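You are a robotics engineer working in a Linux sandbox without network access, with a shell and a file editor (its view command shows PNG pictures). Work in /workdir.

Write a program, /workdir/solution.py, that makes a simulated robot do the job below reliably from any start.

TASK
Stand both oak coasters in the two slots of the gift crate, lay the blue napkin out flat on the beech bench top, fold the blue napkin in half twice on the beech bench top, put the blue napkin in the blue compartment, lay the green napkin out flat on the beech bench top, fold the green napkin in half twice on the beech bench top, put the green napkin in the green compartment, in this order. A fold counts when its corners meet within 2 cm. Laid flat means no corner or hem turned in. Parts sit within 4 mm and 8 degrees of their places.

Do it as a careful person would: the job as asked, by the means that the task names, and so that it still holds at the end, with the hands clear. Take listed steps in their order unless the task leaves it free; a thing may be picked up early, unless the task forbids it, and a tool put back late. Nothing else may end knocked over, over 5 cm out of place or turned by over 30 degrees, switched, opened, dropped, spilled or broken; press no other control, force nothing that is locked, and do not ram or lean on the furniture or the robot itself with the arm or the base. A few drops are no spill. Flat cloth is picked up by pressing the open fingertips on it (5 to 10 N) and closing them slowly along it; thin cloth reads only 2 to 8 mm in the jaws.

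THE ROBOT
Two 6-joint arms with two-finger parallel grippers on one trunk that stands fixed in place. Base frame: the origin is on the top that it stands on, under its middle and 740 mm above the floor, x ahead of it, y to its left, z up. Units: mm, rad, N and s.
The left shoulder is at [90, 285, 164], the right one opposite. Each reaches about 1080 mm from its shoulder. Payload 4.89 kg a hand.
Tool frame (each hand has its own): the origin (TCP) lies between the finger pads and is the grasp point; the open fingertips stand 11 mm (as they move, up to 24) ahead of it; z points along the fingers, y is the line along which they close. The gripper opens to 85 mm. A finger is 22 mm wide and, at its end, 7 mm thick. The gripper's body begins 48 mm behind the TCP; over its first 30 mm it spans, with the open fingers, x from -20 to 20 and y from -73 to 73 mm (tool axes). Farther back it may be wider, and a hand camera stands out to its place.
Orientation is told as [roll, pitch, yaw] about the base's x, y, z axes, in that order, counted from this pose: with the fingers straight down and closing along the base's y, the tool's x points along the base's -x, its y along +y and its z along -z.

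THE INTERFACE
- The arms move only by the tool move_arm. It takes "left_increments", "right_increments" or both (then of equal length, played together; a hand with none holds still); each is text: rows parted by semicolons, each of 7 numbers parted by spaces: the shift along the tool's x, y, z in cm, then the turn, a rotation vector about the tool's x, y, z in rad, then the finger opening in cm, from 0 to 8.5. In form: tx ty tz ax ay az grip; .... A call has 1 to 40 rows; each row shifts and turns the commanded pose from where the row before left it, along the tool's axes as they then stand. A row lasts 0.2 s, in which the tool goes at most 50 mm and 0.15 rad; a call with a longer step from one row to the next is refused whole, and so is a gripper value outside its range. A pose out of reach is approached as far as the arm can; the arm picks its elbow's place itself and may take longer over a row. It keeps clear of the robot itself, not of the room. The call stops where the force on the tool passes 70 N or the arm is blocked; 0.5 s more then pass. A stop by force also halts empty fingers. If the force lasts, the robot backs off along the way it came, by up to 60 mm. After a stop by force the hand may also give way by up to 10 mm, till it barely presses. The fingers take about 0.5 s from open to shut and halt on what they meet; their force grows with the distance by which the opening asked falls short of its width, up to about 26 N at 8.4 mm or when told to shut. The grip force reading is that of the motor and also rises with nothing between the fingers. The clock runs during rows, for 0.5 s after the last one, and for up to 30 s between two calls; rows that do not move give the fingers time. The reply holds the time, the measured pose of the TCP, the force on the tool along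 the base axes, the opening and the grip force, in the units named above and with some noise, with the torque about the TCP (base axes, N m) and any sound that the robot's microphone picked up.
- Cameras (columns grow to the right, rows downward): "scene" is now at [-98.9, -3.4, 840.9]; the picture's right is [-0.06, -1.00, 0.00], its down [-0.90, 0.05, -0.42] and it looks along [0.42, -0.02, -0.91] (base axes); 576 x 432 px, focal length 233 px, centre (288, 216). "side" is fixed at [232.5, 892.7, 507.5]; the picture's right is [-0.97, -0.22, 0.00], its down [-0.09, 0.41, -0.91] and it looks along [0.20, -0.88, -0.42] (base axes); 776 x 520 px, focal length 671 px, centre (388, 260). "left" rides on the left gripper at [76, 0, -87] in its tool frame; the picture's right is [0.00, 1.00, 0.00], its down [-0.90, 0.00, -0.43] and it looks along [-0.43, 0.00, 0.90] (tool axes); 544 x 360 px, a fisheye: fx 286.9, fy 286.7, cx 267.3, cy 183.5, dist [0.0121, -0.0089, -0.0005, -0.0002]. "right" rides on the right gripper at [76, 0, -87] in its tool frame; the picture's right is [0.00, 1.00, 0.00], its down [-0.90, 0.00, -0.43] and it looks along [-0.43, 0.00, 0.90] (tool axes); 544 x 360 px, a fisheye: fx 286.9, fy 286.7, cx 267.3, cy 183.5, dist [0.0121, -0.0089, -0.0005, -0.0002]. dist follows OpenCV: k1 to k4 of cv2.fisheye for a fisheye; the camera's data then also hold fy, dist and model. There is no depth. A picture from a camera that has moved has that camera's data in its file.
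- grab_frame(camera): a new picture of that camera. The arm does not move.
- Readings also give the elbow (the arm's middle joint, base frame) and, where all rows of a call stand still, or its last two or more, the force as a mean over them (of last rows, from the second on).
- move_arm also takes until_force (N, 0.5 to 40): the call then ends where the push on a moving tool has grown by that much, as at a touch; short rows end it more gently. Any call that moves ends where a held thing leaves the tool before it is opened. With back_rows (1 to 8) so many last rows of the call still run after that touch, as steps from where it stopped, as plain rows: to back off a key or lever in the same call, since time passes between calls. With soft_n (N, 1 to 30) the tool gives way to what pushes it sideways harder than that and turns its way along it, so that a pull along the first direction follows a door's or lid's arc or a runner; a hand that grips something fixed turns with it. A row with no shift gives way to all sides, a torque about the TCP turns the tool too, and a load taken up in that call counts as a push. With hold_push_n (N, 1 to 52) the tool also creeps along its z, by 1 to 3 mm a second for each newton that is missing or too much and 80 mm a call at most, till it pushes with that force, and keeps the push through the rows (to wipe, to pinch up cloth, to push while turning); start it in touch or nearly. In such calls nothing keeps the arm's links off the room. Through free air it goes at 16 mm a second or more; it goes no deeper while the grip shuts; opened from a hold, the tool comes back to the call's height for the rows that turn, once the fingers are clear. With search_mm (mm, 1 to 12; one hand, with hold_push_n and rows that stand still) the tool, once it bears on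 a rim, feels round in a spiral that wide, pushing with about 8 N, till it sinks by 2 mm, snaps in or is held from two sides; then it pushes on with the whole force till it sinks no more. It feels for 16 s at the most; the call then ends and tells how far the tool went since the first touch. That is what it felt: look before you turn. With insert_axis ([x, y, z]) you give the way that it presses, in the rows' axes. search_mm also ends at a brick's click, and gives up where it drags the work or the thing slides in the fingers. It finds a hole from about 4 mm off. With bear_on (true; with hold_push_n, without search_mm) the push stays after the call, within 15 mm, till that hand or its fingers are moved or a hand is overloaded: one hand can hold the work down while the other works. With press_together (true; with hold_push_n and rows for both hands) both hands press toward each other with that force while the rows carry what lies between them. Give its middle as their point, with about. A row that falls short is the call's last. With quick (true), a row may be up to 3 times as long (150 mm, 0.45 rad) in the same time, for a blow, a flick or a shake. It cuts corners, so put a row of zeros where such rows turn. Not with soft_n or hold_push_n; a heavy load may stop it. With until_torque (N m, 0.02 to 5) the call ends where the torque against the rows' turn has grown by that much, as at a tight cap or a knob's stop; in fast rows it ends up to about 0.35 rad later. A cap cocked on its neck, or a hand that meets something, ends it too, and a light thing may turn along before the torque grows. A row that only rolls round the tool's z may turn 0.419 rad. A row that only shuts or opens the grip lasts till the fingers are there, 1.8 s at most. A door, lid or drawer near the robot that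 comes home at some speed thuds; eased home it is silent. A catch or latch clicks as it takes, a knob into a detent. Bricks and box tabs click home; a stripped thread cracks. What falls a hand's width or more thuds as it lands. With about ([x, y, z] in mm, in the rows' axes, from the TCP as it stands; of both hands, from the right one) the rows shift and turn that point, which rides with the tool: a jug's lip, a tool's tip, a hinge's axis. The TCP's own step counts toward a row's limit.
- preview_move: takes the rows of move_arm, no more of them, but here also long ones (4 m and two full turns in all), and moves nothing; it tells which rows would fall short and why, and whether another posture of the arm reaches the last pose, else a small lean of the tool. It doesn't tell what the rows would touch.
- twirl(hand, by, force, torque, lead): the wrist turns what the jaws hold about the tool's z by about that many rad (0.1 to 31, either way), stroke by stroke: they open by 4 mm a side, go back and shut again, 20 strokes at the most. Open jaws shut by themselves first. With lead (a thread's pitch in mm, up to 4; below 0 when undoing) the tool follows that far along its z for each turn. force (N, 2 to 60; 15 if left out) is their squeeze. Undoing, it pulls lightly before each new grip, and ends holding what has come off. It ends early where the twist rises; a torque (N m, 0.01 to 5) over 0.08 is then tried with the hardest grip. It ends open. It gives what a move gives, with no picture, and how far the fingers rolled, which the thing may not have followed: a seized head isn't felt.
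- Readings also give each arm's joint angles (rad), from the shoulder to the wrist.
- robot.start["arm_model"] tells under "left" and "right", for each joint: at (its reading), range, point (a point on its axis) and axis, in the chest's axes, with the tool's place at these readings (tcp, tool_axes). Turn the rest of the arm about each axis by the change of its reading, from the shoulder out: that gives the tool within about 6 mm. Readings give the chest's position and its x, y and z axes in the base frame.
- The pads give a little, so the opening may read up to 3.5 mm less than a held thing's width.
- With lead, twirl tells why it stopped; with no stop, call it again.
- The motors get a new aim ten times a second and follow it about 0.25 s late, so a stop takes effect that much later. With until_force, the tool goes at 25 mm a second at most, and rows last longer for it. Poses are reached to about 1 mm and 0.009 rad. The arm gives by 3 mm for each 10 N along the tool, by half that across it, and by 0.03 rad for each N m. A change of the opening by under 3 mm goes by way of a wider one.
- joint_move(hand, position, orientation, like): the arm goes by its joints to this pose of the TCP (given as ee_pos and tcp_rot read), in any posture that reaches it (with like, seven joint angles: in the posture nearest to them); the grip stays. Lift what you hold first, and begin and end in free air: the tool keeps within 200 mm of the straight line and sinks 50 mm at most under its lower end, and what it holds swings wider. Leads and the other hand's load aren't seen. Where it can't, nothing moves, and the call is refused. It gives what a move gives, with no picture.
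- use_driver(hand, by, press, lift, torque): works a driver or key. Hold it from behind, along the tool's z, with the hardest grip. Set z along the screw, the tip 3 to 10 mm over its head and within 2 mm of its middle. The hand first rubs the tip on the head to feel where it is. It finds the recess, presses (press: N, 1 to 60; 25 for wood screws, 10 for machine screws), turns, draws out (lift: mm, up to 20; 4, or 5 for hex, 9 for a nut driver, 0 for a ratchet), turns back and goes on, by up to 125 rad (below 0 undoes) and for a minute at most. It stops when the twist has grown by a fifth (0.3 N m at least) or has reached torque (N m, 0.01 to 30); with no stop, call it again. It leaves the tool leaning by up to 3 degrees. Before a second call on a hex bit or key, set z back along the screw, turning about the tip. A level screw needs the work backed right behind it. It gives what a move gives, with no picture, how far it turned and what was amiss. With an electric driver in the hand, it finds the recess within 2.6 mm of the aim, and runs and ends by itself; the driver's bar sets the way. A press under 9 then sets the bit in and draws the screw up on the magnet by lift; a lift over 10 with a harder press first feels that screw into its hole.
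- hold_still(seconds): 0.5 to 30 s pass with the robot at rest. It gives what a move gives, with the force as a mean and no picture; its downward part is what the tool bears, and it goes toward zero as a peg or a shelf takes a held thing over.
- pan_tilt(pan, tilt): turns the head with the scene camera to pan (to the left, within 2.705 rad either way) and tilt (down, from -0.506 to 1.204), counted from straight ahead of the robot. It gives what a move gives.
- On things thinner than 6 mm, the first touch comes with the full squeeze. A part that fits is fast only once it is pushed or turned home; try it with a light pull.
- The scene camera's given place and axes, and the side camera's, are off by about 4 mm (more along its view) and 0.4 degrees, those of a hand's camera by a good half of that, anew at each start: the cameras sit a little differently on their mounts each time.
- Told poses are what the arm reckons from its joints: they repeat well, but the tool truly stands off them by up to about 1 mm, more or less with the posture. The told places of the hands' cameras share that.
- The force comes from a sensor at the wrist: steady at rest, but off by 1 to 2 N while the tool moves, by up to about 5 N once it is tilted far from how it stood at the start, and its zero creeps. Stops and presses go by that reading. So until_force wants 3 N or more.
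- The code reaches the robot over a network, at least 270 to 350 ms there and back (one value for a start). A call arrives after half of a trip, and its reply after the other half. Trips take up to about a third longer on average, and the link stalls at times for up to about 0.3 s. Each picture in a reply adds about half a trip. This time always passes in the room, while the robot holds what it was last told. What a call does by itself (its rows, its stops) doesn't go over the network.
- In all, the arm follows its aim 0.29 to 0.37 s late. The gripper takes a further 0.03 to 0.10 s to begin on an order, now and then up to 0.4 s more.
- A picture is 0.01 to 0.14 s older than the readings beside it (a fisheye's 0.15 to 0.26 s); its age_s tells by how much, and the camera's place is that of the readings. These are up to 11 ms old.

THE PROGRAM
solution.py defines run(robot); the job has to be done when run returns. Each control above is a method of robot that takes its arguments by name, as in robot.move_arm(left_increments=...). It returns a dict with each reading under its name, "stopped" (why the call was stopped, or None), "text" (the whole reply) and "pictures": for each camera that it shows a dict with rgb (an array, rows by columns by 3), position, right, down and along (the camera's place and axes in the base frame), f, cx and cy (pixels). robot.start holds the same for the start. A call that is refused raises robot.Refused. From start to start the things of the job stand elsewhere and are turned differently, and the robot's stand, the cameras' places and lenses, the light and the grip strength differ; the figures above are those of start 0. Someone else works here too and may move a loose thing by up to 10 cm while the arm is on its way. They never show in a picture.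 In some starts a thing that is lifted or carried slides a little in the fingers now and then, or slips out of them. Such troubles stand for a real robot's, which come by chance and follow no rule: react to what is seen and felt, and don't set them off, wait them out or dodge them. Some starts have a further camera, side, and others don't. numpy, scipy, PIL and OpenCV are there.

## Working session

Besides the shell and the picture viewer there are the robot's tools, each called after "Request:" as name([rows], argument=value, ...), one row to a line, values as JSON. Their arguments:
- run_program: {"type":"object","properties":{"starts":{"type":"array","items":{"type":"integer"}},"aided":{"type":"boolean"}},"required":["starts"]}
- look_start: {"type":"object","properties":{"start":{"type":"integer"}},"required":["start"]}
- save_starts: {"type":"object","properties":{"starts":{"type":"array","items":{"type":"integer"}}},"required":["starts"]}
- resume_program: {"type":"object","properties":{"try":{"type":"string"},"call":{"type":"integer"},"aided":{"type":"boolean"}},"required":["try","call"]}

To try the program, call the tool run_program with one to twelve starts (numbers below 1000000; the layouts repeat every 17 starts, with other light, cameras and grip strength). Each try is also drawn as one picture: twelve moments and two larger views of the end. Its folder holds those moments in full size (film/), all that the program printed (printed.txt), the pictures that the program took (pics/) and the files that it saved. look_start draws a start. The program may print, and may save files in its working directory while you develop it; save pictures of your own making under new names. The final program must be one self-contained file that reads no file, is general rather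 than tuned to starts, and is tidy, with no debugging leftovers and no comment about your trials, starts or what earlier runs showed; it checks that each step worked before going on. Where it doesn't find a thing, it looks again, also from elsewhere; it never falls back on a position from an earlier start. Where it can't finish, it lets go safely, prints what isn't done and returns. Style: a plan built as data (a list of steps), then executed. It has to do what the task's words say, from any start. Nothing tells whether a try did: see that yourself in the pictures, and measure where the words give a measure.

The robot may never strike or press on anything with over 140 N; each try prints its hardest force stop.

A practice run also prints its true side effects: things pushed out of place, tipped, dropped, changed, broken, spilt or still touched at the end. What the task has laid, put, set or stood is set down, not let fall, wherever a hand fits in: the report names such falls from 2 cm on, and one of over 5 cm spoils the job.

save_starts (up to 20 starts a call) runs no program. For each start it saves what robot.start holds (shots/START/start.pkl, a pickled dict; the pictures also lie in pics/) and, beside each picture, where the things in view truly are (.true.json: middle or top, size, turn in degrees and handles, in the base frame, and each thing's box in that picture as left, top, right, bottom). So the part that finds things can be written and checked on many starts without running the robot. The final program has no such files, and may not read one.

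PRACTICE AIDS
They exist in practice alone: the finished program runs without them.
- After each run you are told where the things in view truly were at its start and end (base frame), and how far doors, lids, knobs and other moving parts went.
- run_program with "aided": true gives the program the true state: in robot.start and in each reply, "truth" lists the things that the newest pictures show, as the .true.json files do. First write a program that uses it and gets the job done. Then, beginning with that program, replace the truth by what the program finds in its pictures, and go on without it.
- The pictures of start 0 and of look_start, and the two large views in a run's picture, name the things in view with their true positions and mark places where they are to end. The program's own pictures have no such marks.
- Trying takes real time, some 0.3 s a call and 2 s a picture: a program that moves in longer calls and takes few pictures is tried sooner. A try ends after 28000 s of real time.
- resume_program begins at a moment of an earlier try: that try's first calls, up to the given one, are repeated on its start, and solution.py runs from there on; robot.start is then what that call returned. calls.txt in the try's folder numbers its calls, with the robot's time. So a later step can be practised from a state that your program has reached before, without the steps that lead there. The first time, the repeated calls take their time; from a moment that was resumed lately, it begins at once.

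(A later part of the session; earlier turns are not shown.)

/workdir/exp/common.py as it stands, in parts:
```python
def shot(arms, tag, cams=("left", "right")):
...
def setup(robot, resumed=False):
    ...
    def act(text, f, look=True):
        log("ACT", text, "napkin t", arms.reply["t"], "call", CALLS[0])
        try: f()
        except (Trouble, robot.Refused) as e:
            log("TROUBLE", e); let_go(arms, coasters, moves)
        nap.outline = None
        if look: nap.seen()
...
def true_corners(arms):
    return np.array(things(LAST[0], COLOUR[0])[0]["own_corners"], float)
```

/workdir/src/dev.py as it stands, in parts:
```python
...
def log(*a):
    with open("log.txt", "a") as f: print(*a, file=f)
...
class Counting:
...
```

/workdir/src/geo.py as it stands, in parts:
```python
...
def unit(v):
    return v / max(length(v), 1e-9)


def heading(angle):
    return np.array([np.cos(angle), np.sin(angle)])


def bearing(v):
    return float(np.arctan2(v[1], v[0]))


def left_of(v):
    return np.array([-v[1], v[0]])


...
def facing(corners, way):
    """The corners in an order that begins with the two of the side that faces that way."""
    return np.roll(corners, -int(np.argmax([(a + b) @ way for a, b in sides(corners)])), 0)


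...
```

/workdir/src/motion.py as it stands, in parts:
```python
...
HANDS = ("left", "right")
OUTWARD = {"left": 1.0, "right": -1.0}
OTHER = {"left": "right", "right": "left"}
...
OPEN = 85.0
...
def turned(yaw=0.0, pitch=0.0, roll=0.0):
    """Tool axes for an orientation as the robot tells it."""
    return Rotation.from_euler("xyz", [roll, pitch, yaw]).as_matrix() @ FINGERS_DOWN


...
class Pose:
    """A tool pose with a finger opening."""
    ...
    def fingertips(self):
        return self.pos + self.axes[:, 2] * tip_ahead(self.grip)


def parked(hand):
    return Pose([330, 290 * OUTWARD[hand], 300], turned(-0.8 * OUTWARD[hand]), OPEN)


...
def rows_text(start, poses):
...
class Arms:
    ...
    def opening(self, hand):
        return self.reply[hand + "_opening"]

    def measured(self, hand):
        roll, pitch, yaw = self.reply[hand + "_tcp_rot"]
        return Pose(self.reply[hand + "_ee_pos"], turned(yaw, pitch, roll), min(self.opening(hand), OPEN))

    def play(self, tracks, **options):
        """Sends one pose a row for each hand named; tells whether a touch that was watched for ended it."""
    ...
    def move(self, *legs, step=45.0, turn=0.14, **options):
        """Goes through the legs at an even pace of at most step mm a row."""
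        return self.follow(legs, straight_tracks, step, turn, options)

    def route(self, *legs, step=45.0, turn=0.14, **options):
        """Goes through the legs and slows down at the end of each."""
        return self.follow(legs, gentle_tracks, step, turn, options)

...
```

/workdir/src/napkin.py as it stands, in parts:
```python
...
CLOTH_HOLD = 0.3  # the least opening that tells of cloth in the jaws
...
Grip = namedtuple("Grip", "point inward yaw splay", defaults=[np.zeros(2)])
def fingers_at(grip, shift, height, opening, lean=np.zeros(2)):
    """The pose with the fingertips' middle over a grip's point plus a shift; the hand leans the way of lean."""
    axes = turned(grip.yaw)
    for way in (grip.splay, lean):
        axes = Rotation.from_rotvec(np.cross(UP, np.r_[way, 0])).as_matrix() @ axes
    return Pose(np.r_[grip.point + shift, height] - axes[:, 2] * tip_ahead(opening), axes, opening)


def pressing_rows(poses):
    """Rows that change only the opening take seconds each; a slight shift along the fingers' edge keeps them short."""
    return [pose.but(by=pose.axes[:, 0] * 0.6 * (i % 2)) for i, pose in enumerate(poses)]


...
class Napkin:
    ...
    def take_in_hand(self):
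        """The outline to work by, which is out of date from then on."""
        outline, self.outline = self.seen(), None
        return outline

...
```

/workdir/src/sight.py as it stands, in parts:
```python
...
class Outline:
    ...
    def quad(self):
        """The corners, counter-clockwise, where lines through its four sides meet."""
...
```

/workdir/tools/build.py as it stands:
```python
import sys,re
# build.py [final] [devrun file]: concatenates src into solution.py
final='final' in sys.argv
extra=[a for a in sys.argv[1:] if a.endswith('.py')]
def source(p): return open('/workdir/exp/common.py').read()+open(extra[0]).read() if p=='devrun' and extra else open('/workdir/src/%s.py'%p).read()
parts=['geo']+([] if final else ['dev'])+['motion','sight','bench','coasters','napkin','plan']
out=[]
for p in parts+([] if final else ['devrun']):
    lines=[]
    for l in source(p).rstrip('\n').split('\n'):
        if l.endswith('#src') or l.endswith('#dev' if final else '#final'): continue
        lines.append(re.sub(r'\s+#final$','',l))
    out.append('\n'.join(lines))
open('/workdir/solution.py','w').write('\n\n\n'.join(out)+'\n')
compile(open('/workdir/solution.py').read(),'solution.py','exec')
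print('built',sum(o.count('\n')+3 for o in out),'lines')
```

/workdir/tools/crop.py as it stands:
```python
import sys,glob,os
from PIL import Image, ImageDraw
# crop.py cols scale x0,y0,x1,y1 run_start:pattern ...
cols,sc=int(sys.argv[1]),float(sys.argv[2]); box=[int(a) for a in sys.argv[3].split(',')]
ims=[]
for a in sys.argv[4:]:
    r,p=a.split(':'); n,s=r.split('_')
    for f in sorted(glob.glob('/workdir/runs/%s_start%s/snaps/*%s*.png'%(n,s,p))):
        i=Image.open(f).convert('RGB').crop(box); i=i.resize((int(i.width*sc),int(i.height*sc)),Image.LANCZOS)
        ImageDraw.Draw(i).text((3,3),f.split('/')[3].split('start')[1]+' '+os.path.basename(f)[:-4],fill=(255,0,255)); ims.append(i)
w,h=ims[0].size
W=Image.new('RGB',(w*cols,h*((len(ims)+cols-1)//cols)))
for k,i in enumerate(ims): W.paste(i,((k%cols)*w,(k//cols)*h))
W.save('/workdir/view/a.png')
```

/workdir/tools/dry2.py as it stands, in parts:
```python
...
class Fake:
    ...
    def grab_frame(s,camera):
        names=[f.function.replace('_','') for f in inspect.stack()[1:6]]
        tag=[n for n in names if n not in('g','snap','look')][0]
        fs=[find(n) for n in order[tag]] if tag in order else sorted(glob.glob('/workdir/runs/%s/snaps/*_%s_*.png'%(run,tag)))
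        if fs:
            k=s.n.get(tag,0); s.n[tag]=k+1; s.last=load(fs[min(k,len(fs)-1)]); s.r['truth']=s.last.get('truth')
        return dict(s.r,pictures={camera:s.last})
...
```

Request:
resume_program(try="018_start10", call=87, aided=true)

```text
start 10: the program ran to its end; ended at 276 s after 16 calls; force stops 0; side effects: none; picture: runs/026_start10/film.png
truly, at the start (base frame, mm): oak coaster middle [592.0, 317.0, 53.0], turned -8.0 degrees; oak coaster middle [600.0, 372.0, 53.0], turned -8.0 degrees; blue napkin middle [455.0, -379.0, 21.0], its own corners [[453.0, -402.0, 1.0], [528.0, -397.0, 2.0], [520.0, -364.0, 9.0], [360.0, -345.0, 1.0]], 23% lying open; beech bench top top [325.0, -125.0, 0.0], turned -90.0 degrees; blue compartment top [475.0, -233.0, 6.0], turned 0.0 degrees; green napkin middle [494.0, 185.0, 22.0], its own corners [[496.0, 163.0, 4.0], [580.0, 159.0, 1.0], [552.0, 153.0, 52.0], [403.0, 256.0, 1.0]], 22% lying open; green compartment top [475.0, -17.0, 6.0], turned 0.0 degrees; light switch rocker middle [736.0, 200.0, 403.0], turned to 7.0 degrees (shut -7.0, open 7.0); plywood gift crate middle [475.0, -125.0, 18.0], turned 0.0 degrees; coaster holder middle [596.0, 344.0, 12.0], turned -8.0 degrees; yellow t-shirt middle [271.0, 300.0, 33.0], its own corners (two of the hem, then the upper outer ends) [[306.0, 387.0, 2.0], [179.0, 286.0, 2.0], [253.0, 263.0, 1.0], [357.0, 339.0, 1.0]], the middle of its top edge [317.0, 229.0, 10.0], 21% lying open
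truly, at the end (base frame, mm): oak coaster middle [592.0, 317.0, 53.0], turned -8.0 degrees; oak coaster middle [600.0, 372.0, 53.0], turned -8.0 degrees; blue napkin middle [278.0, 1.0, 7.0], its own corners [[357.0, 59.0, 3.0], [325.0, 61.0, 15.0], [202.0, -24.0, 2.0], [360.0, 59.0, 1.0]], 29% lying open; beech bench top top [325.0, -125.0, 0.0], turned -90.0 degrees; blue compartment top [476.0, -234.0, 6.0], turned 0.0 degrees; green napkin middle [494.0, 185.0, 22.0], its own corners [[496.0, 163.0, 4.0], [580.0, 159.0, 1.0], [552.0, 153.0, 52.0], [403.0, 256.0, 1.0]], 22% lying open; green compartment top [478.0, -17.0, 6.0], turned 0.0 degrees; plywood gift crate middle [477.0, -126.0, 18.0], turned 0.0 degrees; red t-shirt middle [270.0, -551.0, 34.0], its own corners (two of the hem, then the upper outer ends) [[357.0, -586.0, 2.0], [258.0, -459.0, 2.0], [233.0, -534.0, 1.0], [309.0, -637.0, 1.0]], the middle of its top edge [200.0, -597.0, 10.0], 21% lying open; yellow t-shirt middle [271.0, 300.0, 33.0], its own corners (two of the hem, then the upper outer ends) [[306.0, 387.0, 2.0], [179.0, 286.0, 2.0], [253.0, 263.0, 1.0], [357.0, 339.0, 1.0]], the middle of its top edge [317.0, 229.0, 10.0], 21% lying open
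truly, parts that move: light switch rocker turns from -7 (shut) to 7 (open) degrees: 7 at the start, 7 to 7 on the way, 7 at the end
```

```bash
cd /workdir; cat runs/026*/log.txt | sed 's/np.float64//g'; python3 tools/crop.py 3 1.6 130,40,410,300 026_10:[fghi]- 026_10:006
```

```text
{}
ACT fold again napkin t 241.5 call 0
seen area 0.49 quad [[99, -58], [347, -61], [354, 62], [98, 64]] sides [248. 123. 256. 122.] dents [1. 5. 5. 4.] t 243.3  TRUE [([[358,56,3],[99,60,2],[105,60,1],[361,56,2]],0.51,9.0)]
before [[105, 60, 1], [99, 60, 2], [361, 56, 2], [358, 56, 3]] [85.2, 85.2]
pinched [[121, 59, 0], [126, 59, 6], [358, 59, 2], [353, 61, 2]] [1.6, 4.8]
lifted [[127, 1, 1], [206, 60, 84], [359, 59, 2], [354, 61, 2]] [1.6, 1.6]
down [[208, -22, 12], [328, 59, 15], [360, 59, 1], [357, 59, 2]] [1.6, 1.6]
end [[202, -24, 2], [325, 61, 15], [360, 59, 1], [357, 59, 3]] [40.0, 40.4]
seen area 0.27 quad [[203, -53], [345, -61], [353, 60], [213, 75]] sides [142. 121. 140. 128.] dents [18.  2. 12. 18.] t 275.3  TRUE [([[357,59,3],[325,61,15],[202,-24,2],[360,59,1]],0.29,33.0)]
```

View /workdir/view/a.png

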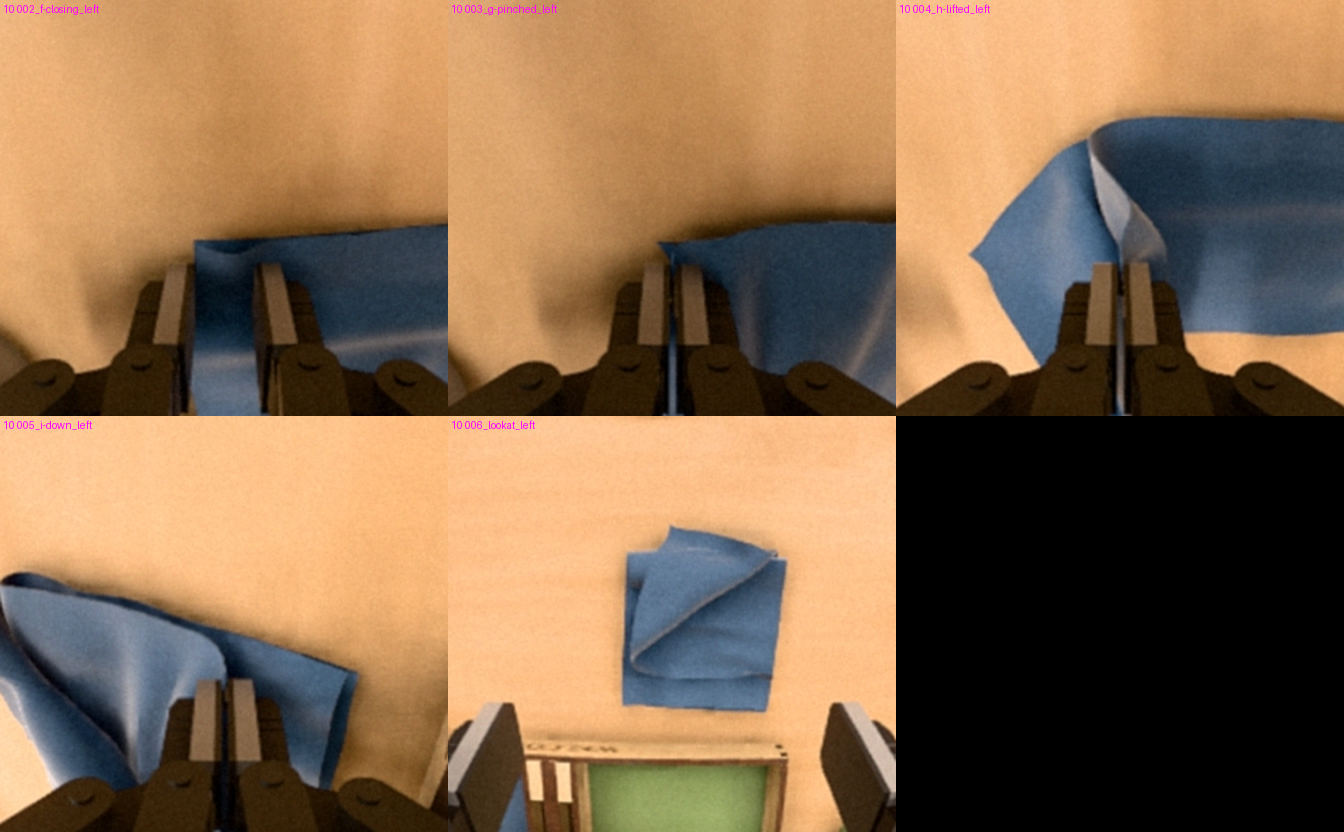

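```bash
cd /workdir
cat > exp/e27.py <<'EOF'
def fold2(nap, opening=50, depth=14, tilt=0.75, over=90, lean=0.4, rows=10):
    arms, moves, hand = nap.arms, nap.moves, "left"
    a, b, c, d = facing(nap.take_in_hand().quad(), heading(0))   # a far right, b far left, c near left, d near right
    left, right = (b + c) / 2, (a + d) / 2
    along = unit(left - right); way = -left_of(along)
    grip = Grip(right + (depth + 11 * np.cos(tilt)) * along, way, bearing(-along))
    low = 11 * np.sin(tilt)
    def at(z, gap=opening): return fingers_at(grip, 0, z + low, gap, -along * tilt)
    c0 = true_corners(arms)
    order = sorted(range(4), key=lambda i: (c0[i, 0] > 220, c0[i, 2]))
    def tell(tag): log(tag, true_corners(arms)[order].round().astype(int).tolist(), arms.opening(hand), arms.measured(hand).fingertips().round(1), arms.reply[hand + "_wrist_force"])
    tell("before")
    arms.route(*[{hand: at(z)} for z in (125, 16)])
    arms.move({hand: at(-3)}, step=3, until_force=4)
    z = arms.aim[hand].fingertips()[2] - low - 0.3
    tell("touch")
    arms.play({hand: pressing_rows([at(z, g) for g in list(np.linspace(opening, 0, rows)) + [0, 0]])})
    tell("pinched"); shot(arms, "g-pinched", ["left", "side"] if "side" in robot_cams else ["left"])
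    arms.holding = {hand: CLOTH_HOLD}
    def up(part): return fingers_at(grip, along * over * (1 - np.cos(part * np.pi / 2)), low + 175 * np.sin(part * np.pi / 2), 0, -along * tilt * (1 - part))
    arms.move(*[{hand: up(p)} for p in np.linspace(0.1, 0.5, 5)], step=14)
    tell("half"); shot(arms, "h-half", ["left", "side"] if "side" in robot_cams else ["left"])
    arms.move(*[{hand: up(p)} for p in np.linspace(0.6, 1, 5)], step=14)
    tell("lifted"); shot(arms, "h-lifted", ["left", "side"] if "side" in robot_cams else ["left"])
    end = Grip(np.array([310.0, 20.0]), way, grip.yaw)
    def at2(gone, height, share=1.0, gap=0.0): return {hand: fingers_at(end, way * gone, height, gap, way * lean * share)}
    arms.route(at2(-180, 185, 0), step=15)
    arms.move(at2(-170, 160, 0), at2(-125, 135, 0.33), at2(-30, 30), at2(0, 12), step=12)
    tell("down"); shot(arms, "i-down", ["left"])
    arms.holding.clear()
    arms.move(at2(1, 14, gap=12), at2(3, 16, gap=24), at2(3 + 40 * lean, 44, gap=28), step=8)
    arms.route(at2(3 + 55 * lean, 130, 0, 40))
    tell("end")

def run(robot):
    global robot_cams
    robot_cams = []
    try: robot.grab_frame(camera="side"); robot_cams = ["side"]
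    except Exception: pass
    robot = Counting(robot); arms, bench, moves, nap, act = setup(robot, True)
    v = dict()
    log(v)
    try: act("fold again", lambda: fold2(nap, **v))
    except Exception: log("CRASH", traceback.format_exc()[-900:]); print("crash")
EOF
python3 tools/build.py exp/e27.py; ls runs/018_start8/snaps | grep lookat | tr '\n' ' '; ls shots/8/pics shots/10/pics
```

```text
built 1431 lines
002_lookatcrate_left.json 002_lookatcrate_left.png 003_lookatcrate_left.json 003_lookatcrate_left.png 004_lookatcrate_left.json 004_lookatcrate_left.png 007_lookat_right.json 007_lookat_right.png 014_lookat_left.json 014_lookat_left.png 025_lookat_left.json 025_lookat_left.png 026_lookat_left.json 026_lookat_left.png 027_lookat_left.json 027_lookat_left.png 030_lookat_left.json 030_lookat_left.png 031_lookatcrate_left.json 031_lookatcrate_left.png shots/10/pics:
000_left.json
000_left.png
000_left.true.json
000_right.json
000_right.png
000_right.true.json
000_scene.json
000_scene.png
000_scene.true.json
000_side.json
000_side.png
000_side.true.json

shots/8/pics:
000_left.json
000_left.png
000_left.true.json
000_right.json
000_right.png
000_right.true.json
000_scene.json
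000_scene.png
000_scene.true.json
000_side.json
000_side.png
000_side.true.json
```

```bash
cd /workdir; N=27 python3 tools/dry2.py 8 018_start8 lookat=27,30 first=27
```

```text
ACT fold again napkin t 0.0 call 0
```

Request:
resume_program(try="018_start10", call=87, aided=true)

```text
start 10: the program ran to its end; ended at 257 s after 9 calls; force stops 0; side effects: none; picture: runs/027_start10/film.png
truly, at the start (base frame, mm): oak coaster middle [592.0, 317.0, 53.0], turned -8.0 degrees; oak coaster middle [600.0, 372.0, 53.0], turned -8.0 degrees; blue napkin middle [455.0, -379.0, 21.0], its own corners [[453.0, -402.0, 1.0], [528.0, -397.0, 2.0], [520.0, -364.0, 9.0], [360.0, -345.0, 1.0]], 23% lying open; beech bench top top [325.0, -125.0, 0.0], turned -90.0 degrees; blue compartment top [475.0, -233.0, 6.0], turned 0.0 degrees; green napkin middle [494.0, 185.0, 22.0], its own corners [[496.0, 163.0, 4.0], [580.0, 159.0, 1.0], [552.0, 153.0, 52.0], [403.0, 256.0, 1.0]], 22% lying open; green compartment top [475.0, -17.0, 6.0], turned 0.0 degrees; light switch rocker middle [736.0, 200.0, 403.0], turned to 7.0 degrees (shut -7.0, open 7.0); plywood gift crate middle [475.0, -125.0, 18.0], turned 0.0 degrees; coaster holder middle [596.0, 344.0, 12.0], turned -8.0 degrees; yellow t-shirt middle [271.0, 300.0, 33.0], its own corners (two of the hem, then the upper outer ends) [[306.0, 387.0, 2.0], [179.0, 286.0, 2.0], [253.0, 263.0, 1.0], [357.0, 339.0, 1.0]], the middle of its top edge [317.0, 229.0, 10.0], 21% lying open
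truly, at the end (base frame, mm): oak coaster middle [592.0, 317.0, 53.0], turned -8.0 degrees; oak coaster middle [600.0, 372.0, 53.0], turned -8.0 degrees; blue napkin middle [230.0, 0.0, 2.0], its own corners [[358.0, 56.0, 3.0], [99.0, 60.0, 2.0], [105.0, 60.0, 1.0], [361.0, 56.0, 2.0]], 51% lying open; beech bench top top [325.0, -125.0, 0.0], turned -90.0 degrees; blue compartment top [475.0, -233.0, 6.0], turned 0.0 degrees; green napkin middle [494.0, 185.0, 22.0], its own corners [[496.0, 163.0, 4.0], [580.0, 159.0, 1.0], [552.0, 153.0, 52.0], [403.0, 256.0, 1.0]], 22% lying open; green compartment top [475.0, -17.0, 6.0], turned 0.0 degrees; plywood gift crate middle [475.0, -125.0, 18.0], turned 0.0 degrees; red t-shirt middle [270.0, -551.0, 34.0], its own corners (two of the hem, then the upper outer ends) [[357.0, -586.0, 2.0], [258.0, -459.0, 2.0], [233.0, -534.0, 1.0], [309.0, -637.0, 1.0]], the middle of its top edge [200.0, -597.0, 10.0], 21% lying open; yellow t-shirt middle [271.0, 300.0, 33.0], its own corners (two of the hem, then the upper outer ends) [[306.0, 387.0, 2.0], [179.0, 286.0, 2.0], [253.0, 263.0, 1.0], [357.0, 339.0, 1.0]], the middle of its top edge [317.0, 229.0, 10.0], 21% lying open
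truly, parts that move: light switch rocker turns from -7 (shut) to 7 (open) degrees: 7 at the start, 7 to 7 on the way, 7 at the end
```

```bash
cd /workdir; cat runs/027*/log.txt | sed 's/np.float64//g'; python3 tools/crop.py 3 1.3 110,20,430,320 027_10:[ghi]-*left 027_10:_lookat; cp view/a.png view/b.png;  python3 tools/crop.py 3 1.8 280,130,520,350 027_10:side
```

```text
{}
ACT fold again napkin t 241.5 call 0
seen area 0.49 quad [[99, -58], [347, -61], [354, 62], [98, 63]] sides [248. 123. 256. 122.] dents [1. 5. 5. 4.] t 243.8  TRUE [([[358,56,3],[99,60,2],[105,60,1],[361,56,2]],0.51,9.0)]
before [[105, 60, 1], [99, 60, 2], [361, 56, 2], [358, 56, 3]] 85.2 [286.5 -24.7 264. ] [-1.0, 0.3, 0.0]
ASTRAY left [223.3 -52.3  39.1] [240.4 -45.5 179.8] t: 247.6
left_ee_pos: [240.4, -45.5, 179.8]
left_tcp_rot: [-0.003, 0.639, -1.201]
left_wrist_force: [0.4, -1.0, 0.5]
left_ft_torque: [0.11, 0.02, 0.05]
left_opening: 57.6
left_gripper_force: 0.1
left_
ASTRAY left [227.7 -50.5  61.5] [240.4 -45.5 179.7] t: 248.9
left_ee_pos: [240.4, -45.5, 179.7]
left_tcp_rot: [-0.003, 0.639, -1.201]
left_wrist_force: [-0.2, -1.1, 0.8]
left_ft_torque: [0.09, -0.07, -0.01]
left_opening: 50.4
left_gripper_force: 0.0
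le
TROUBLE row 1 steps farther than a row can; nothing moved
seen area 0.49 quad [[99, -58], [347, -62], [354, 61], [98, 63]] sides [248. 123. 256. 122.] dents [1. 5. 5. 4.] t 256.7  TRUE [([[358,56,3],[99,60,2],[105,60,1],[361,56,2]],0.51,9.0)]Traceback (most recent call last):
  File "/workdir/tools/crop.py", line 11, in <module>
    w,h=ims[0].size
        ~~~^^^
IndexError: list index out of range
```

View /workdir/view/b.png

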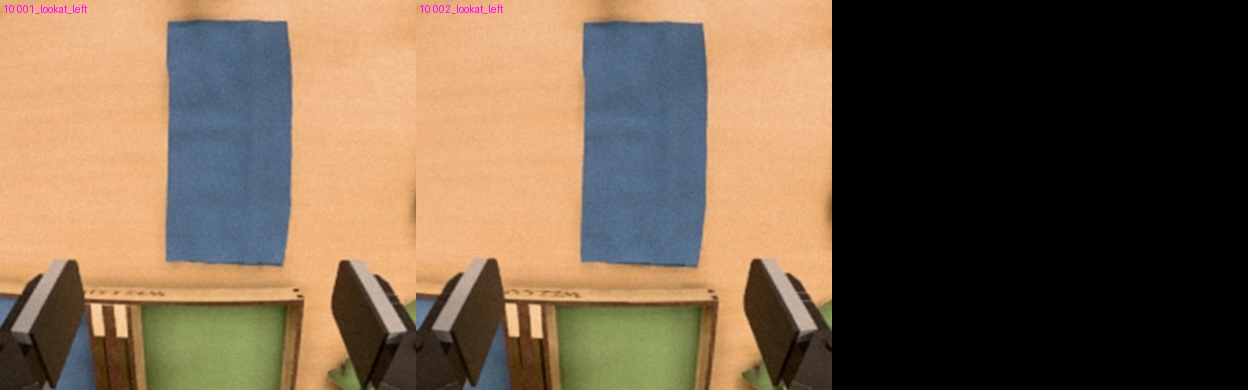

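```bash
cd /workdir; sed -i 's/    arms.route(\*\[{hand: at(z)} for z in (125, 16)\])/    arms.route({"right": Pose([420, -500, 330], turned(0), OPEN)}, *[{hand: at(z)} for z in (125, 16)])/' exp/e27.py; python3 tools/build.py exp/e27.py; N=27 python3 tools/dry2.py 8 018_start8 lookat=27,30 first=27
```

```text
built 1431 lines
ACT fold again napkin t 0.0 call 0
```

Request:
resume_program(try="018_start10", call=87, aided=true)

```text
start 10: the program ran to its end; ended at 270 s after 12 calls; force stops 0; side effects: none; picture: runs/028_start10/film.png
truly, at the start (base frame, mm): oak coaster middle [592.0, 317.0, 53.0], turned -8.0 degrees; oak coaster middle [600.0, 372.0, 53.0], turned -8.0 degrees; blue napkin middle [455.0, -379.0, 21.0], its own corners [[453.0, -402.0, 1.0], [528.0, -397.0, 2.0], [520.0, -364.0, 9.0], [360.0, -345.0, 1.0]], 23% lying open; beech bench top top [325.0, -125.0, 0.0], turned -90.0 degrees; blue compartment top [475.0, -233.0, 6.0], turned 0.0 degrees; green napkin middle [494.0, 185.0, 22.0], its own corners [[496.0, 163.0, 4.0], [580.0, 159.0, 1.0], [552.0, 153.0, 52.0], [403.0, 256.0, 1.0]], 22% lying open; green compartment top [475.0, -17.0, 6.0], turned 0.0 degrees; light switch rocker middle [736.0, 200.0, 403.0], turned to 7.0 degrees (shut -7.0, open 7.0); plywood gift crate middle [475.0, -125.0, 18.0], turned 0.0 degrees; coaster holder middle [596.0, 344.0, 12.0], turned -8.0 degrees; yellow t-shirt middle [271.0, 300.0, 33.0], its own corners (two of the hem, then the upper outer ends) [[306.0, 387.0, 2.0], [179.0, 286.0, 2.0], [253.0, 263.0, 1.0], [357.0, 339.0, 1.0]], the middle of its top edge [317.0, 229.0, 10.0], 21% lying open
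truly, at the end (base frame, mm): oak coaster middle [592.0, 317.0, 53.0], turned -8.0 degrees; oak coaster middle [600.0, 372.0, 53.0], turned -8.0 degrees; blue napkin middle [230.0, 0.0, 2.0], its own corners [[358.0, 56.0, 3.0], [99.0, 60.0, 2.0], [105.0, 60.0, 1.0], [361.0, 56.0, 2.0]], 51% lying open; beech bench top top [325.0, -125.0, 0.0], turned -90.0 degrees; blue compartment top [475.0, -233.0, 6.0], turned 0.0 degrees; green napkin middle [494.0, 185.0, 22.0], its own corners [[496.0, 163.0, 4.0], [580.0, 159.0, 1.0], [552.0, 153.0, 52.0], [403.0, 256.0, 1.0]], 22% lying open; green compartment top [475.0, -17.0, 6.0], turned 0.0 degrees; plywood gift crate middle [475.0, -125.0, 18.0], turned 0.0 degrees; red t-shirt middle [270.0, -551.0, 34.0], its own corners (two of the hem, then the upper outer ends) [[357.0, -586.0, 2.0], [258.0, -459.0, 2.0], [233.0, -534.0, 1.0], [309.0, -637.0, 1.0]], the middle of its top edge [200.0, -597.0, 10.0], 21% lying open; yellow t-shirt middle [271.0, 300.0, 33.0], its own corners (two of the hem, then the upper outer ends) [[306.0, 387.0, 2.0], [179.0, 286.0, 2.0], [253.0, 263.0, 1.0], [357.0, 339.0, 1.0]], the middle of its top edge [317.0, 229.0, 10.0], 21% lying open
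truly, parts that move: light switch rocker turns from -7 (shut) to 7 (open) degrees: 7 at the start, 7 to 7 on the way, 7 at the end
```

```bash
cd /workdir; cat runs/028*/log.txt | sed 's/np.float64//g'; python3 tools/crop.py 3 1.3 110,20,430,320 028_10:[ghi]-*left 028_10:_lookat; cp view/a.png view/b.png;  python3 tools/crop.py 3 1.8 280,130,520,350 028_10:side
```

```text
{}
ACT fold again napkin t 241.5 call 0
seen area 0.49 quad [[99, -58], [347, -61], [354, 62], [98, 63]] sides [248. 123. 256. 122.] dents [1. 5. 5. 4.] t 243.8  TRUE [([[358,56,3],[99,60,2],[105,60,1],[361,56,2]],0.51,9.0)]
before [[105, 60, 1], [99, 60, 2], [361, 56, 2], [358, 56, 3]] 85.2 [286.5 -24.7 264. ] [-1.0, 0.3, 0.0]
ASTRAY left [223.3 -52.3  39.1] [222.9 -52.3  58.5] t: 250.3
left_ee_pos: [222.9, -52.3, 58.5]
left_tcp_rot: [-0.003, 0.752, -1.597]
left_wrist_force: [0.8, -1.4, 1.1]
left_ft_torque: [0.06, 0.09, 0.1]
left_opening: 50.4
left_gripper_force: 0.1
left_jo
ASTRAY left [223.3 -52.3  20.1] [222.9 -52.2  58.7] t: 253.9
left_ee_pos: [222.9, -52.2, 58.7]
left_tcp_rot: [-0.003, 0.75, -1.597]
left_wrist_force: [0.5, -0.9, 1.1]
left_ft_torque: [0.02, 0.04, 0.07]
left_opening: 50.4
left_gripper_force: 0.1
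left_jo
touch [[105, 60, 1], [99, 60, 2], [361, 56, 2], [358, 56, 3]] 50.4 [223.2 -37.7  43.2] [0.5, -0.9, 1.1]
pinched [[105, 60, 1], [99, 60, 2], [361, 56, 2], [358, 56, 3]] 0.0 [224.1 -36.9  42.9] [0.2, -1.0, 0.5]
TROUBLE the left hand lost its hold
seen area 0.49 quad [[100, -58], [347, -61], [354, 61], [98, 64]] sides [248. 123. 256. 122.] dents [1. 5. 5. 4.] t 269.7  TRUE [([[358,56,3],[99,60,2],[105,60,1],[361,56,2]],0.51,9.0)]
```

View /workdir/view/b.png

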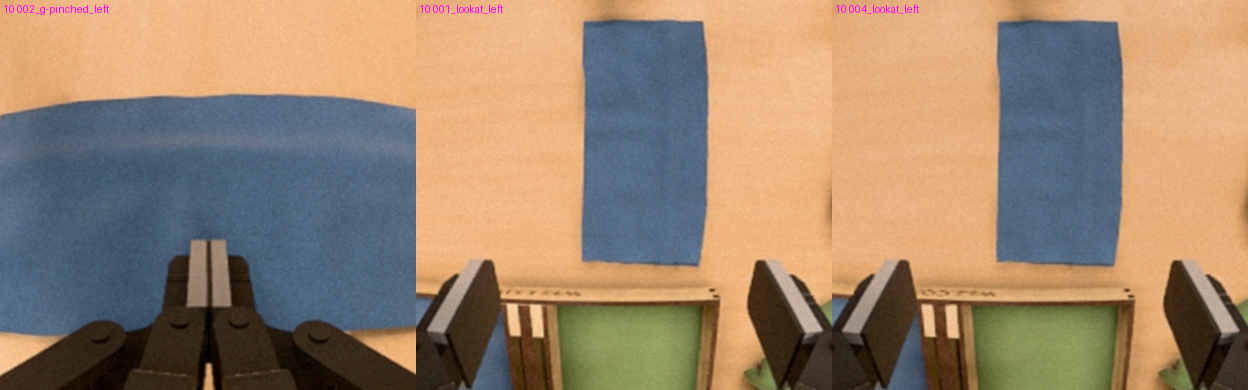

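```bash
cd /workdir; cat > exp/e29.py <<'EOF'
def run(robot):
    robot = Counting(robot); arms, bench, moves, nap, act = setup(robot, True)
    def prev(hand, poses):
        r = robot.preview_move(**{hand + "_increments": rows_text(arms.aim[hand], poses)})
        return r["text"][:260].replace("\n", " | ")
    for hand in HANDS:
        arms.route({OTHER[hand]: Pose([420, 500 * OUTWARD[OTHER[hand]], 330], turned(0), OPEN), hand: Pose([260, 0, 200], turned(-1.0), OPEN)})
        for y in (-38, 20, 80):
            for tilt in (0.75, 0.55, 0.35):
                g = Grip(np.array([225.0, y]), heading(0), -np.pi / 2)
                log(hand, y, tilt, prev(hand, [fingers_at(g, 0, z + 11 * np.sin(tilt), 50, np.array([0, -tilt])) for z in (120, 0)]))
        arms.route({hand: parked(hand)})
EOF
python3 tools/build.py exp/e29.py
```

```text
built 1399 lines
```

Request:
resume_program(try="018_start10", call=87, aided=true)

```text
start 10: the program ran to its end; ended at 261 s after 22 calls; force stops 0; side effects: none; picture: runs/029_start10/film.png
truly, at the start (base frame, mm): oak coaster middle [592.0, 317.0, 53.0], turned -8.0 degrees; oak coaster middle [600.0, 372.0, 53.0], turned -8.0 degrees; blue napkin middle [455.0, -379.0, 21.0], its own corners [[453.0, -402.0, 1.0], [528.0, -397.0, 2.0], [520.0, -364.0, 9.0], [360.0, -345.0, 1.0]], 23% lying open; beech bench top top [325.0, -125.0, 0.0], turned -90.0 degrees; blue compartment top [475.0, -233.0, 6.0], turned 0.0 degrees; green napkin middle [494.0, 185.0, 22.0], its own corners [[496.0, 163.0, 4.0], [580.0, 159.0, 1.0], [552.0, 153.0, 52.0], [403.0, 256.0, 1.0]], 22% lying open; green compartment top [475.0, -17.0, 6.0], turned 0.0 degrees; light switch rocker middle [736.0, 200.0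, 403.0], turned to 7.0 degrees (shut -7.0, open 7.0); plywood gift crate middle [475.0, -125.0, 18.0], turned 0.0 degrees; coaster holder middle [596.0, 344.0, 12.0], turned -8.0 degrees; yellow t-shirt middle [271.0, 300.0, 33.0], its own corners (two of the hem, then the upper outer ends) [[306.0, 387.0, 2.0], [179.0, 286.0, 2.0], [253.0, 263.0, 1.0], [357.0, 339.0, 1.0]], the middle of its top edge [317.0, 229.0, 10.0], 21% lying open
truly, at the end (base frame, mm): oak coaster middle [592.0, 317.0, 53.0], turned -8.0 degrees; oak coaster middle [600.0, 372.0, 53.0], turned -8.0 degrees; blue napkin middle [230.0, 0.0, 2.0], its own corners [[358.0, 56.0, 3.0], [99.0, 60.0, 2.0], [105.0, 60.0, 1.0], [361.0, 56.0, 2.0]], 51% lying open; beech bench top top [325.0, -125.0, 0.0], turned -90.0 degrees; blue compartment top [475.0, -233.0, 6.0], turned 0.0 degrees; green napkin middle [494.0, 185.0, 22.0], its own corners [[496.0, 163.0, 4.0], [580.0, 159.0, 1.0], [552.0, 153.0, 52.0], [403.0, 256.0, 1.0]], 22% lying open; green compartment top [475.0, -17.0, 6.0], turned 0.0 degrees; plywood gift crate middle [475.0, -125.0, 18.0], turned 0.0 degrees; door lever middle [772.0, 611.0, 281.0], turned to -0.0 degrees (shut 0.0, open 40.0); red t-shirt middle [270.0, -551.0, 34.0], its own corners (two of the hem, then the upper outer ends) [[357.0, -586.0, 2.0], [258.0, -459.0, 2.0], [233.0, -534.0, 1.0], [309.0, -637.0, 1.0]], the middle of its top edge [200.0, -597.0, 10.0], 21% lying open; yellow t-shirt middle [271.0, 300.0, 33.0], its own corners (two of the hem, then the upper outer ends) [[306.0, 387.0, 2.0], [179.0, 286.0, 2.0], [253.0, 263.0, 1.0], [357.0, 339.0, 1.0]], the middle of its top edge [317.0, 229.0, 10.0], 21% lying open; coaster holder middle [596.0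, 344.0, 12.0], turned -8.0 degrees; light switch rocker middle [736.0, 200.0, 403.0], turned to 7.0 degrees (shut -7.0, open 7.0)
truly, parts that move: light switch rocker turns from -7 (shut) to 7 (open) degrees: 7 at the start, 7 to 7 on the way, 7 at the end; door lever turns from 0 (shut) to 40 (open) degrees: -0 at the start, -0 to -0 on the way, -0 at the end
```

```bash
cd /workdir; cat runs/029*/log.txt
```

```text
left -38 0.75 left hand would fall short: row 2 (row 2: the arm would meet the other arm; short by 23.0 mm and 0.0 rad; no clear posture reaches the last pose from here; it does with the tool turned by [0.0, 0.192, 0.175] rad about the base axes)
left -38 0.55 every row is in reach
left -38 0.35 every row is in reach
left 20 0.75 every row is in reach
left 20 0.55 every row is in reach
left 20 0.35 every row is in reach
left 80 0.75 every row is in reach
left 80 0.55 every row is in reach
left 80 0.35 every row is in reach
right -38 0.75 right hand would fall short: row 2 (row 2: the arm would meet the robot's body; short by 69.0 mm and 0.0 rad; no clear posture reaches the last pose from here; it does with the tool turned by [0.0, 0.192, 0.175] rad about the base axes)
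right -38 0.55 every row is in reach
right -38 0.35 every row is in reach
right 20 0.75 every row is in reach
right 20 0.55 every row is in reach
right 20 0.35 every row is in reach
right 80 0.75 every row is in reach
right 80 0.55 every row is in reach
right 80 0.35 every row is in reach
```

```bash
cd /workdir; sed -i 's/tilt=0.75/tilt=0.55/; s/-along \* tilt \* (1 - part))/-along * (tilt - 0.75 * part))/; s/end = Grip(np.array(\[310.0, 20.0\]), way, grip.yaw)/end = Grip(np.array([310.0, 20.0]), way, grip.yaw, along * (0.75 - tilt))/' exp/e27.py; python3 tools/build.py exp/e27.py; N=27 python3 tools/dry2.py 8 018_start8 lookat=27,30 first=27
```

```text
built 1431 lines
ACT fold again napkin t 0.0 call 0
```

Request:
resume_program(try="018_start10", call=87, aided=true)

```text
start 10: the program ran to its end; ended at 300 s after 21 calls; force stops 0; side effects: none; picture: runs/030_start10/film.png
truly, at the start (base frame, mm): oak coaster middle [592.0, 317.0, 53.0], turned -8.0 degrees; oak coaster middle [600.0, 372.0, 53.0], turned -8.0 degrees; blue napkin middle [455.0, -379.0, 21.0], its own corners [[453.0, -402.0, 1.0], [528.0, -397.0, 2.0], [520.0, -364.0, 9.0], [360.0, -345.0, 1.0]], 23% lying open; beech bench top top [325.0, -125.0, 0.0], turned -90.0 degrees; blue compartment top [475.0, -233.0, 6.0], turned 0.0 degrees; green napkin middle [494.0, 185.0, 22.0], its own corners [[496.0, 163.0, 4.0], [580.0, 159.0, 1.0], [552.0, 153.0, 52.0], [403.0, 256.0, 1.0]], 22% lying open; green compartment top [475.0, -17.0, 6.0], turned 0.0 degrees; light switch rocker middle [736.0, 200.0, 403.0], turned to 7.0 degrees (shut -7.0, open 7.0); plywood gift crate middle [475.0, -125.0, 18.0], turned 0.0 degrees; coaster holder middle [596.0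, 344.0, 12.0], turned -8.0 degrees; yellow t-shirt middle [271.0, 300.0, 33.0], its own corners (two of the hem, then the upper outer ends) [[306.0, 387.0, 2.0], [179.0, 286.0, 2.0], [253.0, 263.0, 1.0], [357.0, 339.0, 1.0]], the middle of its top edge [317.0, 229.0, 10.0], 21% lying open
truly, at the end (base frame, mm): oak coaster middle [592.0, 317.0, 53.0], turned -8.0 degrees; oak coaster middle [600.0, 372.0, 53.0], turned -8.0 degrees; blue napkin middle [242.0, 19.0, 6.0], its own corners [[159.0, 23.0, 4.0], [162.0, 28.0, 8.0], [163.0, 28.0, 6.0], [152.0, 20.0, 1.0]], 27% lying open; beech bench top top [325.0, -125.0, 0.0], turned -90.0 degrees; blue compartment top [475.0, -233.0, 6.0], turned 0.0 degrees; green napkin middle [494.0, 185.0, 22.0], its own corners [[496.0, 163.0, 4.0], [580.0, 159.0, 1.0], [552.0, 153.0, 52.0], [403.0, 256.0, 1.0]], 22% lying open; green compartment top [475.0, -17.0, 6.0], turned 0.0 degrees; plywood gift crate middle [475.0, -125.0, 18.0], turned 0.0 degrees; red t-shirt middle [270.0, -551.0, 34.0], its own corners (two of the hem, then the upper outer ends) [[357.0, -586.0, 2.0], [258.0, -459.0, 2.0], [233.0, -534.0, 1.0], [309.0, -637.0, 1.0]], the middle of its top edge [200.0, -597.0, 10.0], 21% lying open; yellow t-shirt middle [271.0, 300.0, 33.0], its own corners (two of the hem, then the upper outer ends) [[306.0, 387.0, 2.0], [179.0, 286.0, 2.0], [253.0, 263.0, 1.0], [357.0, 339.0, 1.0]], the middle of its top edge [317.0, 229.0, 10.0], 21% lying open
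truly, parts that move: light switch rocker turns from -7 (shut) to 7 (open) degrees: 7 at the start, 7 to 7 on the way, 7 at the end
```

```bash
cd /workdir; cat runs/030*/log.txt | sed 's/np.float64//g'; python3 tools/crop.py 3 1.3 110,20,430,320 030_10:[ghi]-*left 030_10:_lookat; ls runs/030*/snaps runs/030*/film
```

```text
{}
ACT fold again napkin t 241.5 call 0
seen area 0.49 quad [[99, -58], [347, -61], [354, 61], [98, 64]] sides [248. 123. 256. 122.] dents [1. 5. 5. 4.] t 243.8  TRUE [([[358,56,3],[99,60,2],[105,60,1],[361,56,2]],0.51,9.0)]
before [[105, 60, 1], [99, 60, 2], [361, 56, 2], [358, 56, 3]] 85.2 [287.1 -24.9 264.1] [-0.5, -0.1, -0.1]
touch [[105, 60, 1], [99, 60, 2], [361, 56, 2], [358, 56, 3]] 50.4 [223.8 -36.6   6.9] [-0.3, -0.7, 3.4]
pinched [[107, 46, 1], [103, 45, 2], [357, 36, 2], [354, 35, 3]] 8.8 [223.  -35.4   6.7] [0.0, -1.5, 1.0]
half [[180, 13, 1], [172, 17, 1], [276, 27, 1], [277, 28, 1]] 8.8 [223.2  -9.6 128.6] [0.5, -1.1, 0.3]
lifted [[213, 59, 34], [205, 54, 34], [226, 55, 19], [225, 54, 24]] 8.8 [224.8  53.8 179.3] [0.4, 0.4, -0.1]
down [[163, 28, 6], [161, 27, 8], [152, 20, 1], [159, 23, 3]] 8.8 [308.8  20.1  11.1] [-1.1, -0.7, 0.0]
end [[163, 28, 6], [162, 28, 8], [152, 20, 1], [159, 23, 4]] 40.0 [334.1  19.9 129.3] [0.4, -0.1, -0.6]
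seen area 0.25 quad [[141, 22], [238, -63], [327, 7], [251, 108]] sides [129. 113. 126. 140.] dents [10.  4.  4. 10.] t 299.4  TRUE [([[159,23,4],[162,28,8],[163,28,6],[152,20,1]],0.27,27.0)]
runs/030_start10/film:
00_241s.png
01_241s.png
02_271s.png
03_271s.png
04_271s.png
05_271s.png
06_290s.png
07_290s.png
08_290s.png
09_290s.png
10_300s.png
11_300s.png

runs/030_start10/snaps:
001_lookat_left.json
001_lookat_left.png
002_g-pinched_left.json
002_g-pinched_left.png
003_g-pinched_side.json
003_g-pinched_side.png
004_h-half_left.json
004_h-half_left.png
005_h-half_side.json
005_h-half_side.png
006_h-lifted_left.json
006_h-lifted_left.png
007_h-lifted_side.json
007_h-lifted_side.png
008_i-down_left.json
008_i-down_left.png
009_lookat_left.json
009_lookat_left.png
```

View /workdir/view/a.png

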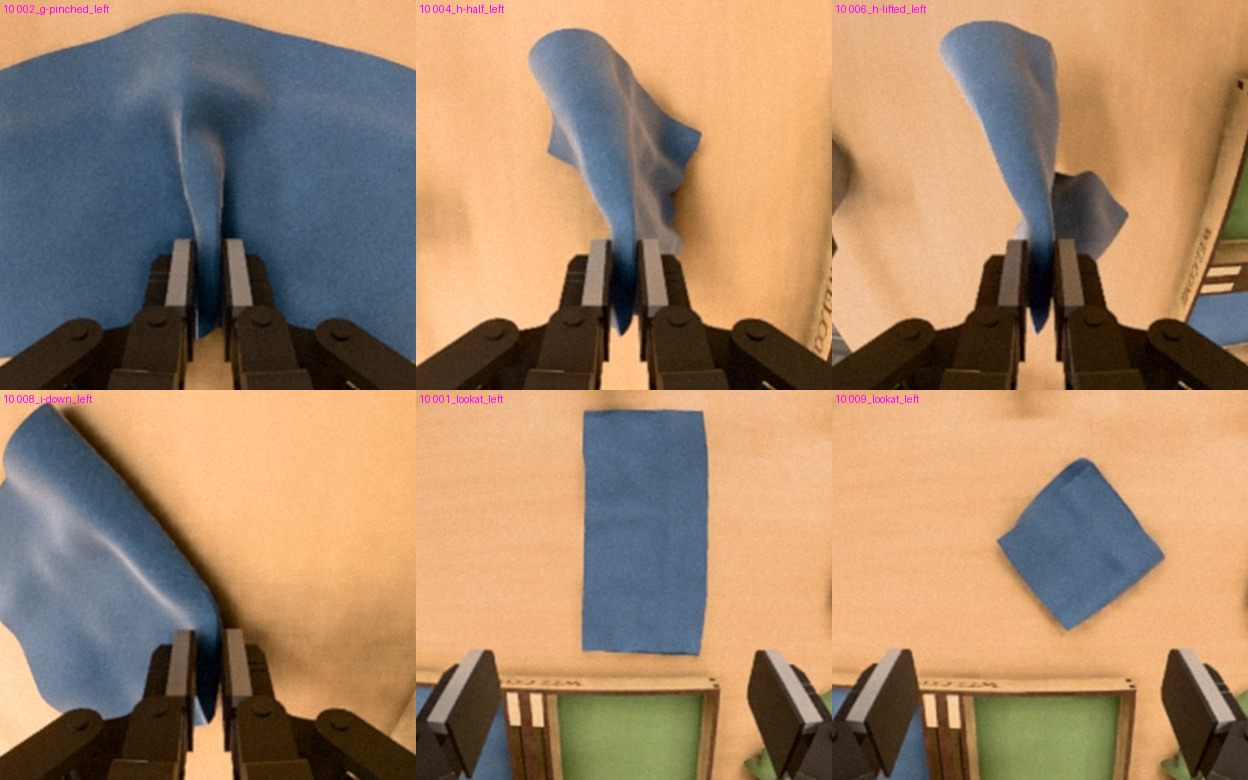

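Request:
resume_program(try="018_start8", call=87, aided=true)

```text
start 8: the program ran to its end; ended at 249 s after 21 calls; force stops 0; side effects: none; picture: runs/031_start8/film.png
truly, at the start (base frame, mm): oak coaster middle [510.0, 307.0, 53.0], turned 0.0 degrees; oak coaster middle [510.0, 363.0, 53.0], turned 0.0 degrees; blue napkin middle [455.0, -378.0, 21.0], its own corners [[453.0, -402.0, 1.0], [529.0, -397.0, 2.0], [520.0, -364.0, 9.0], [360.0, -345.0, 1.0]], 23% lying open; beech bench top top [325.0, -125.0, 0.0], turned -90.0 degrees; blue compartment top [475.0, -233.0, 6.0], turned 0.0 degrees; green napkin middle [479.0, 170.0, 22.0], its own corners [[479.0, 156.0, 2.0], [544.0, 190.0, 21.0], [539.0, 153.0, 41.0], [401.0, 160.0, 3.0]], 17% lying open; green compartment top [475.0, -17.0, 6.0], turned 0.0 degrees; light switch rocker middle [735.0, 200.0, 403.0], turned to 7.0 degrees (shut -7.0, open 7.0); folded teal t-shirt middle [522.0, -616.0, 30.0], turned -89.0 degrees; folded teal t-shirt middle [525.0, -614.0, 10.0], turned -91.0 degrees; plywood gift crate middle [475.0, -125.0, 18.0], turned 0.0 degrees; red t-shirt middle [270.0, -551.0, 34.0], its own corners (two of the hem, then the upper outer ends) [[357.0, -586.0, 2.0], [258.0, -459.0, 2.0], [233.0, -534.0, 1.0], [309.0, -637.0, 1.0]], the middle of its top edge [200.0, -597.0, 10.0], 21% lying open; coaster holder middle [510.0, 335.0, 12.0], turned 0.0 degrees
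truly, at the end (base frame, mm): oak coaster middle [510.0, 307.0, 53.0], turned 0.0 degrees; oak coaster middle [510.0, 363.0, 53.0], turned 0.0 degrees; blue napkin middle [243.0, 27.0, 5.0], its own corners [[151.0, 39.0, 1.0], [155.0, 46.0, 5.0], [177.0, 50.0, 1.0], [157.0, 23.0, 1.0]], 28% lying open; beech bench top top [325.0, -125.0, 0.0], turned -90.0 degrees; blue compartment top [475.0, -233.0, 6.0], turned 0.0 degrees; green napkin middle [479.0, 170.0, 22.0], its own corners [[479.0, 156.0, 2.0], [544.0, 190.0, 21.0], [539.0, 153.0, 41.0], [401.0, 160.0, 3.0]], 17% lying open; green compartment top [475.0, -17.0, 6.0], turned 0.0 degrees; plywood gift crate middle [475.0, -125.0, 18.0], turned 0.0 degrees; red t-shirt middle [270.0, -551.0, 34.0], its own corners (two of the hem, then the upper outer ends) [[357.0, -586.0, 2.0], [258.0, -459.0, 2.0], [233.0, -534.0, 1.0], [309.0, -637.0, 1.0]], the middle of its top edge [200.0, -597.0, 10.0], 21% lying open; yellow t-shirt middle [270.0, 300.0, 33.0], its own corners (two of the hem, then the upper outer ends) [[306.0, 387.0, 2.0], [179.0, 286.0, 2.0], [253.0, 263.0, 1.0], [357.0, 339.0, 1.0]], the middle of its top edge [317.0, 230.0, 10.0], 21% lying open
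truly, parts that move: light switch rocker turns from -7 (shut) to 7 (open) degrees: 7 at the start, 7 to 7 on the way, 7 at the end
```

```bash
cd /workdir; cat runs/031*/log.txt | sed 's/np.float64//g'; python3 tools/crop.py 5 0.8 110,20,430,320 031_8:[ghi]-*left 031_8:009_lookat; cp view/a.png view/b.png; python3 tools/crop.py 3 1.7 270,170,520,400 030_10:side 031_8:side; python3 - <<'EOF'
from PIL import Image
a,b=Image.open('/workdir/view/a.png'),Image.open('/workdir/view/b.png')
W=Image.new('RGB',(max(a.width,b.width),a.height+b.height)); W.paste(b,(0,0)); W.paste(a,(0,b.height)); W.save('/workdir/view/a.png')
EOF
```

```text
{}
ACT fold again napkin t 204.9 call 0
seen area 0.50 quad [[82, -48], [330, -79], [350, 43], [94, 74]] sides [250. 123. 258. 123.] dents [1. 4. 4. 3.] t 207.1  TRUE [([[97,75,1],[92,76,3],[342,46,1],[348,44,1]],0.5,8.0)]
before [[97, 75, 1], [92, 76, 3], [342, 46, 1], [348, 44, 1]] 84.8 [286.  -24.9 264.1] [0.6, -1.0, 0.3]
touch [[97, 75, 1], [92, 76, 3], [342, 46, 1], [348, 44, 1]] 50.4 [209.3 -39.9   6.7] [1.3, -0.6, 1.7]
pinched [[95, 60, 1], [91, 58, 3], [333, 29, 2], [345, 28, 1]] 8.0 [208.5 -39.2   7. ] [1.7, -1.1, 2.3]
half [[157, 14, 1], [153, 18, 1], [234, 11, 2], [254, 5, 1]] 8.0 [211.4 -13.4 128.9] [0.8, 0.6, 0.2]
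lifted [[209, 36, 20], [196, 52, 25], [217, 49, 39], [215, 26, 21]] 8.0 [219.4  49.7 180. ] [-1.2, 0.6, -0.1]
down [[152, 38, 1], [156, 46, 5], [177, 50, 1], [157, 23, 1]] 8.0 [309.2  21.2  11.4] [-1.0, 0.0, 0.7]
end [[151, 39, 1], [155, 46, 5], [177, 50, 1], [157, 23, 1]] 40.5 [333.6  17.5 130.3] [-0.6, 0.6, -0.3]
seen area 0.27 quad [[153, 39], [226, -62], [333, 8], [274, 120]] sides [124. 128. 127. 145.] dents [4. 7. 8. 8.] t 248.1  TRUE [([[151,39,1],[155,46,5],[177,50,1],[157,23,1]],0.28,28.0)]
```

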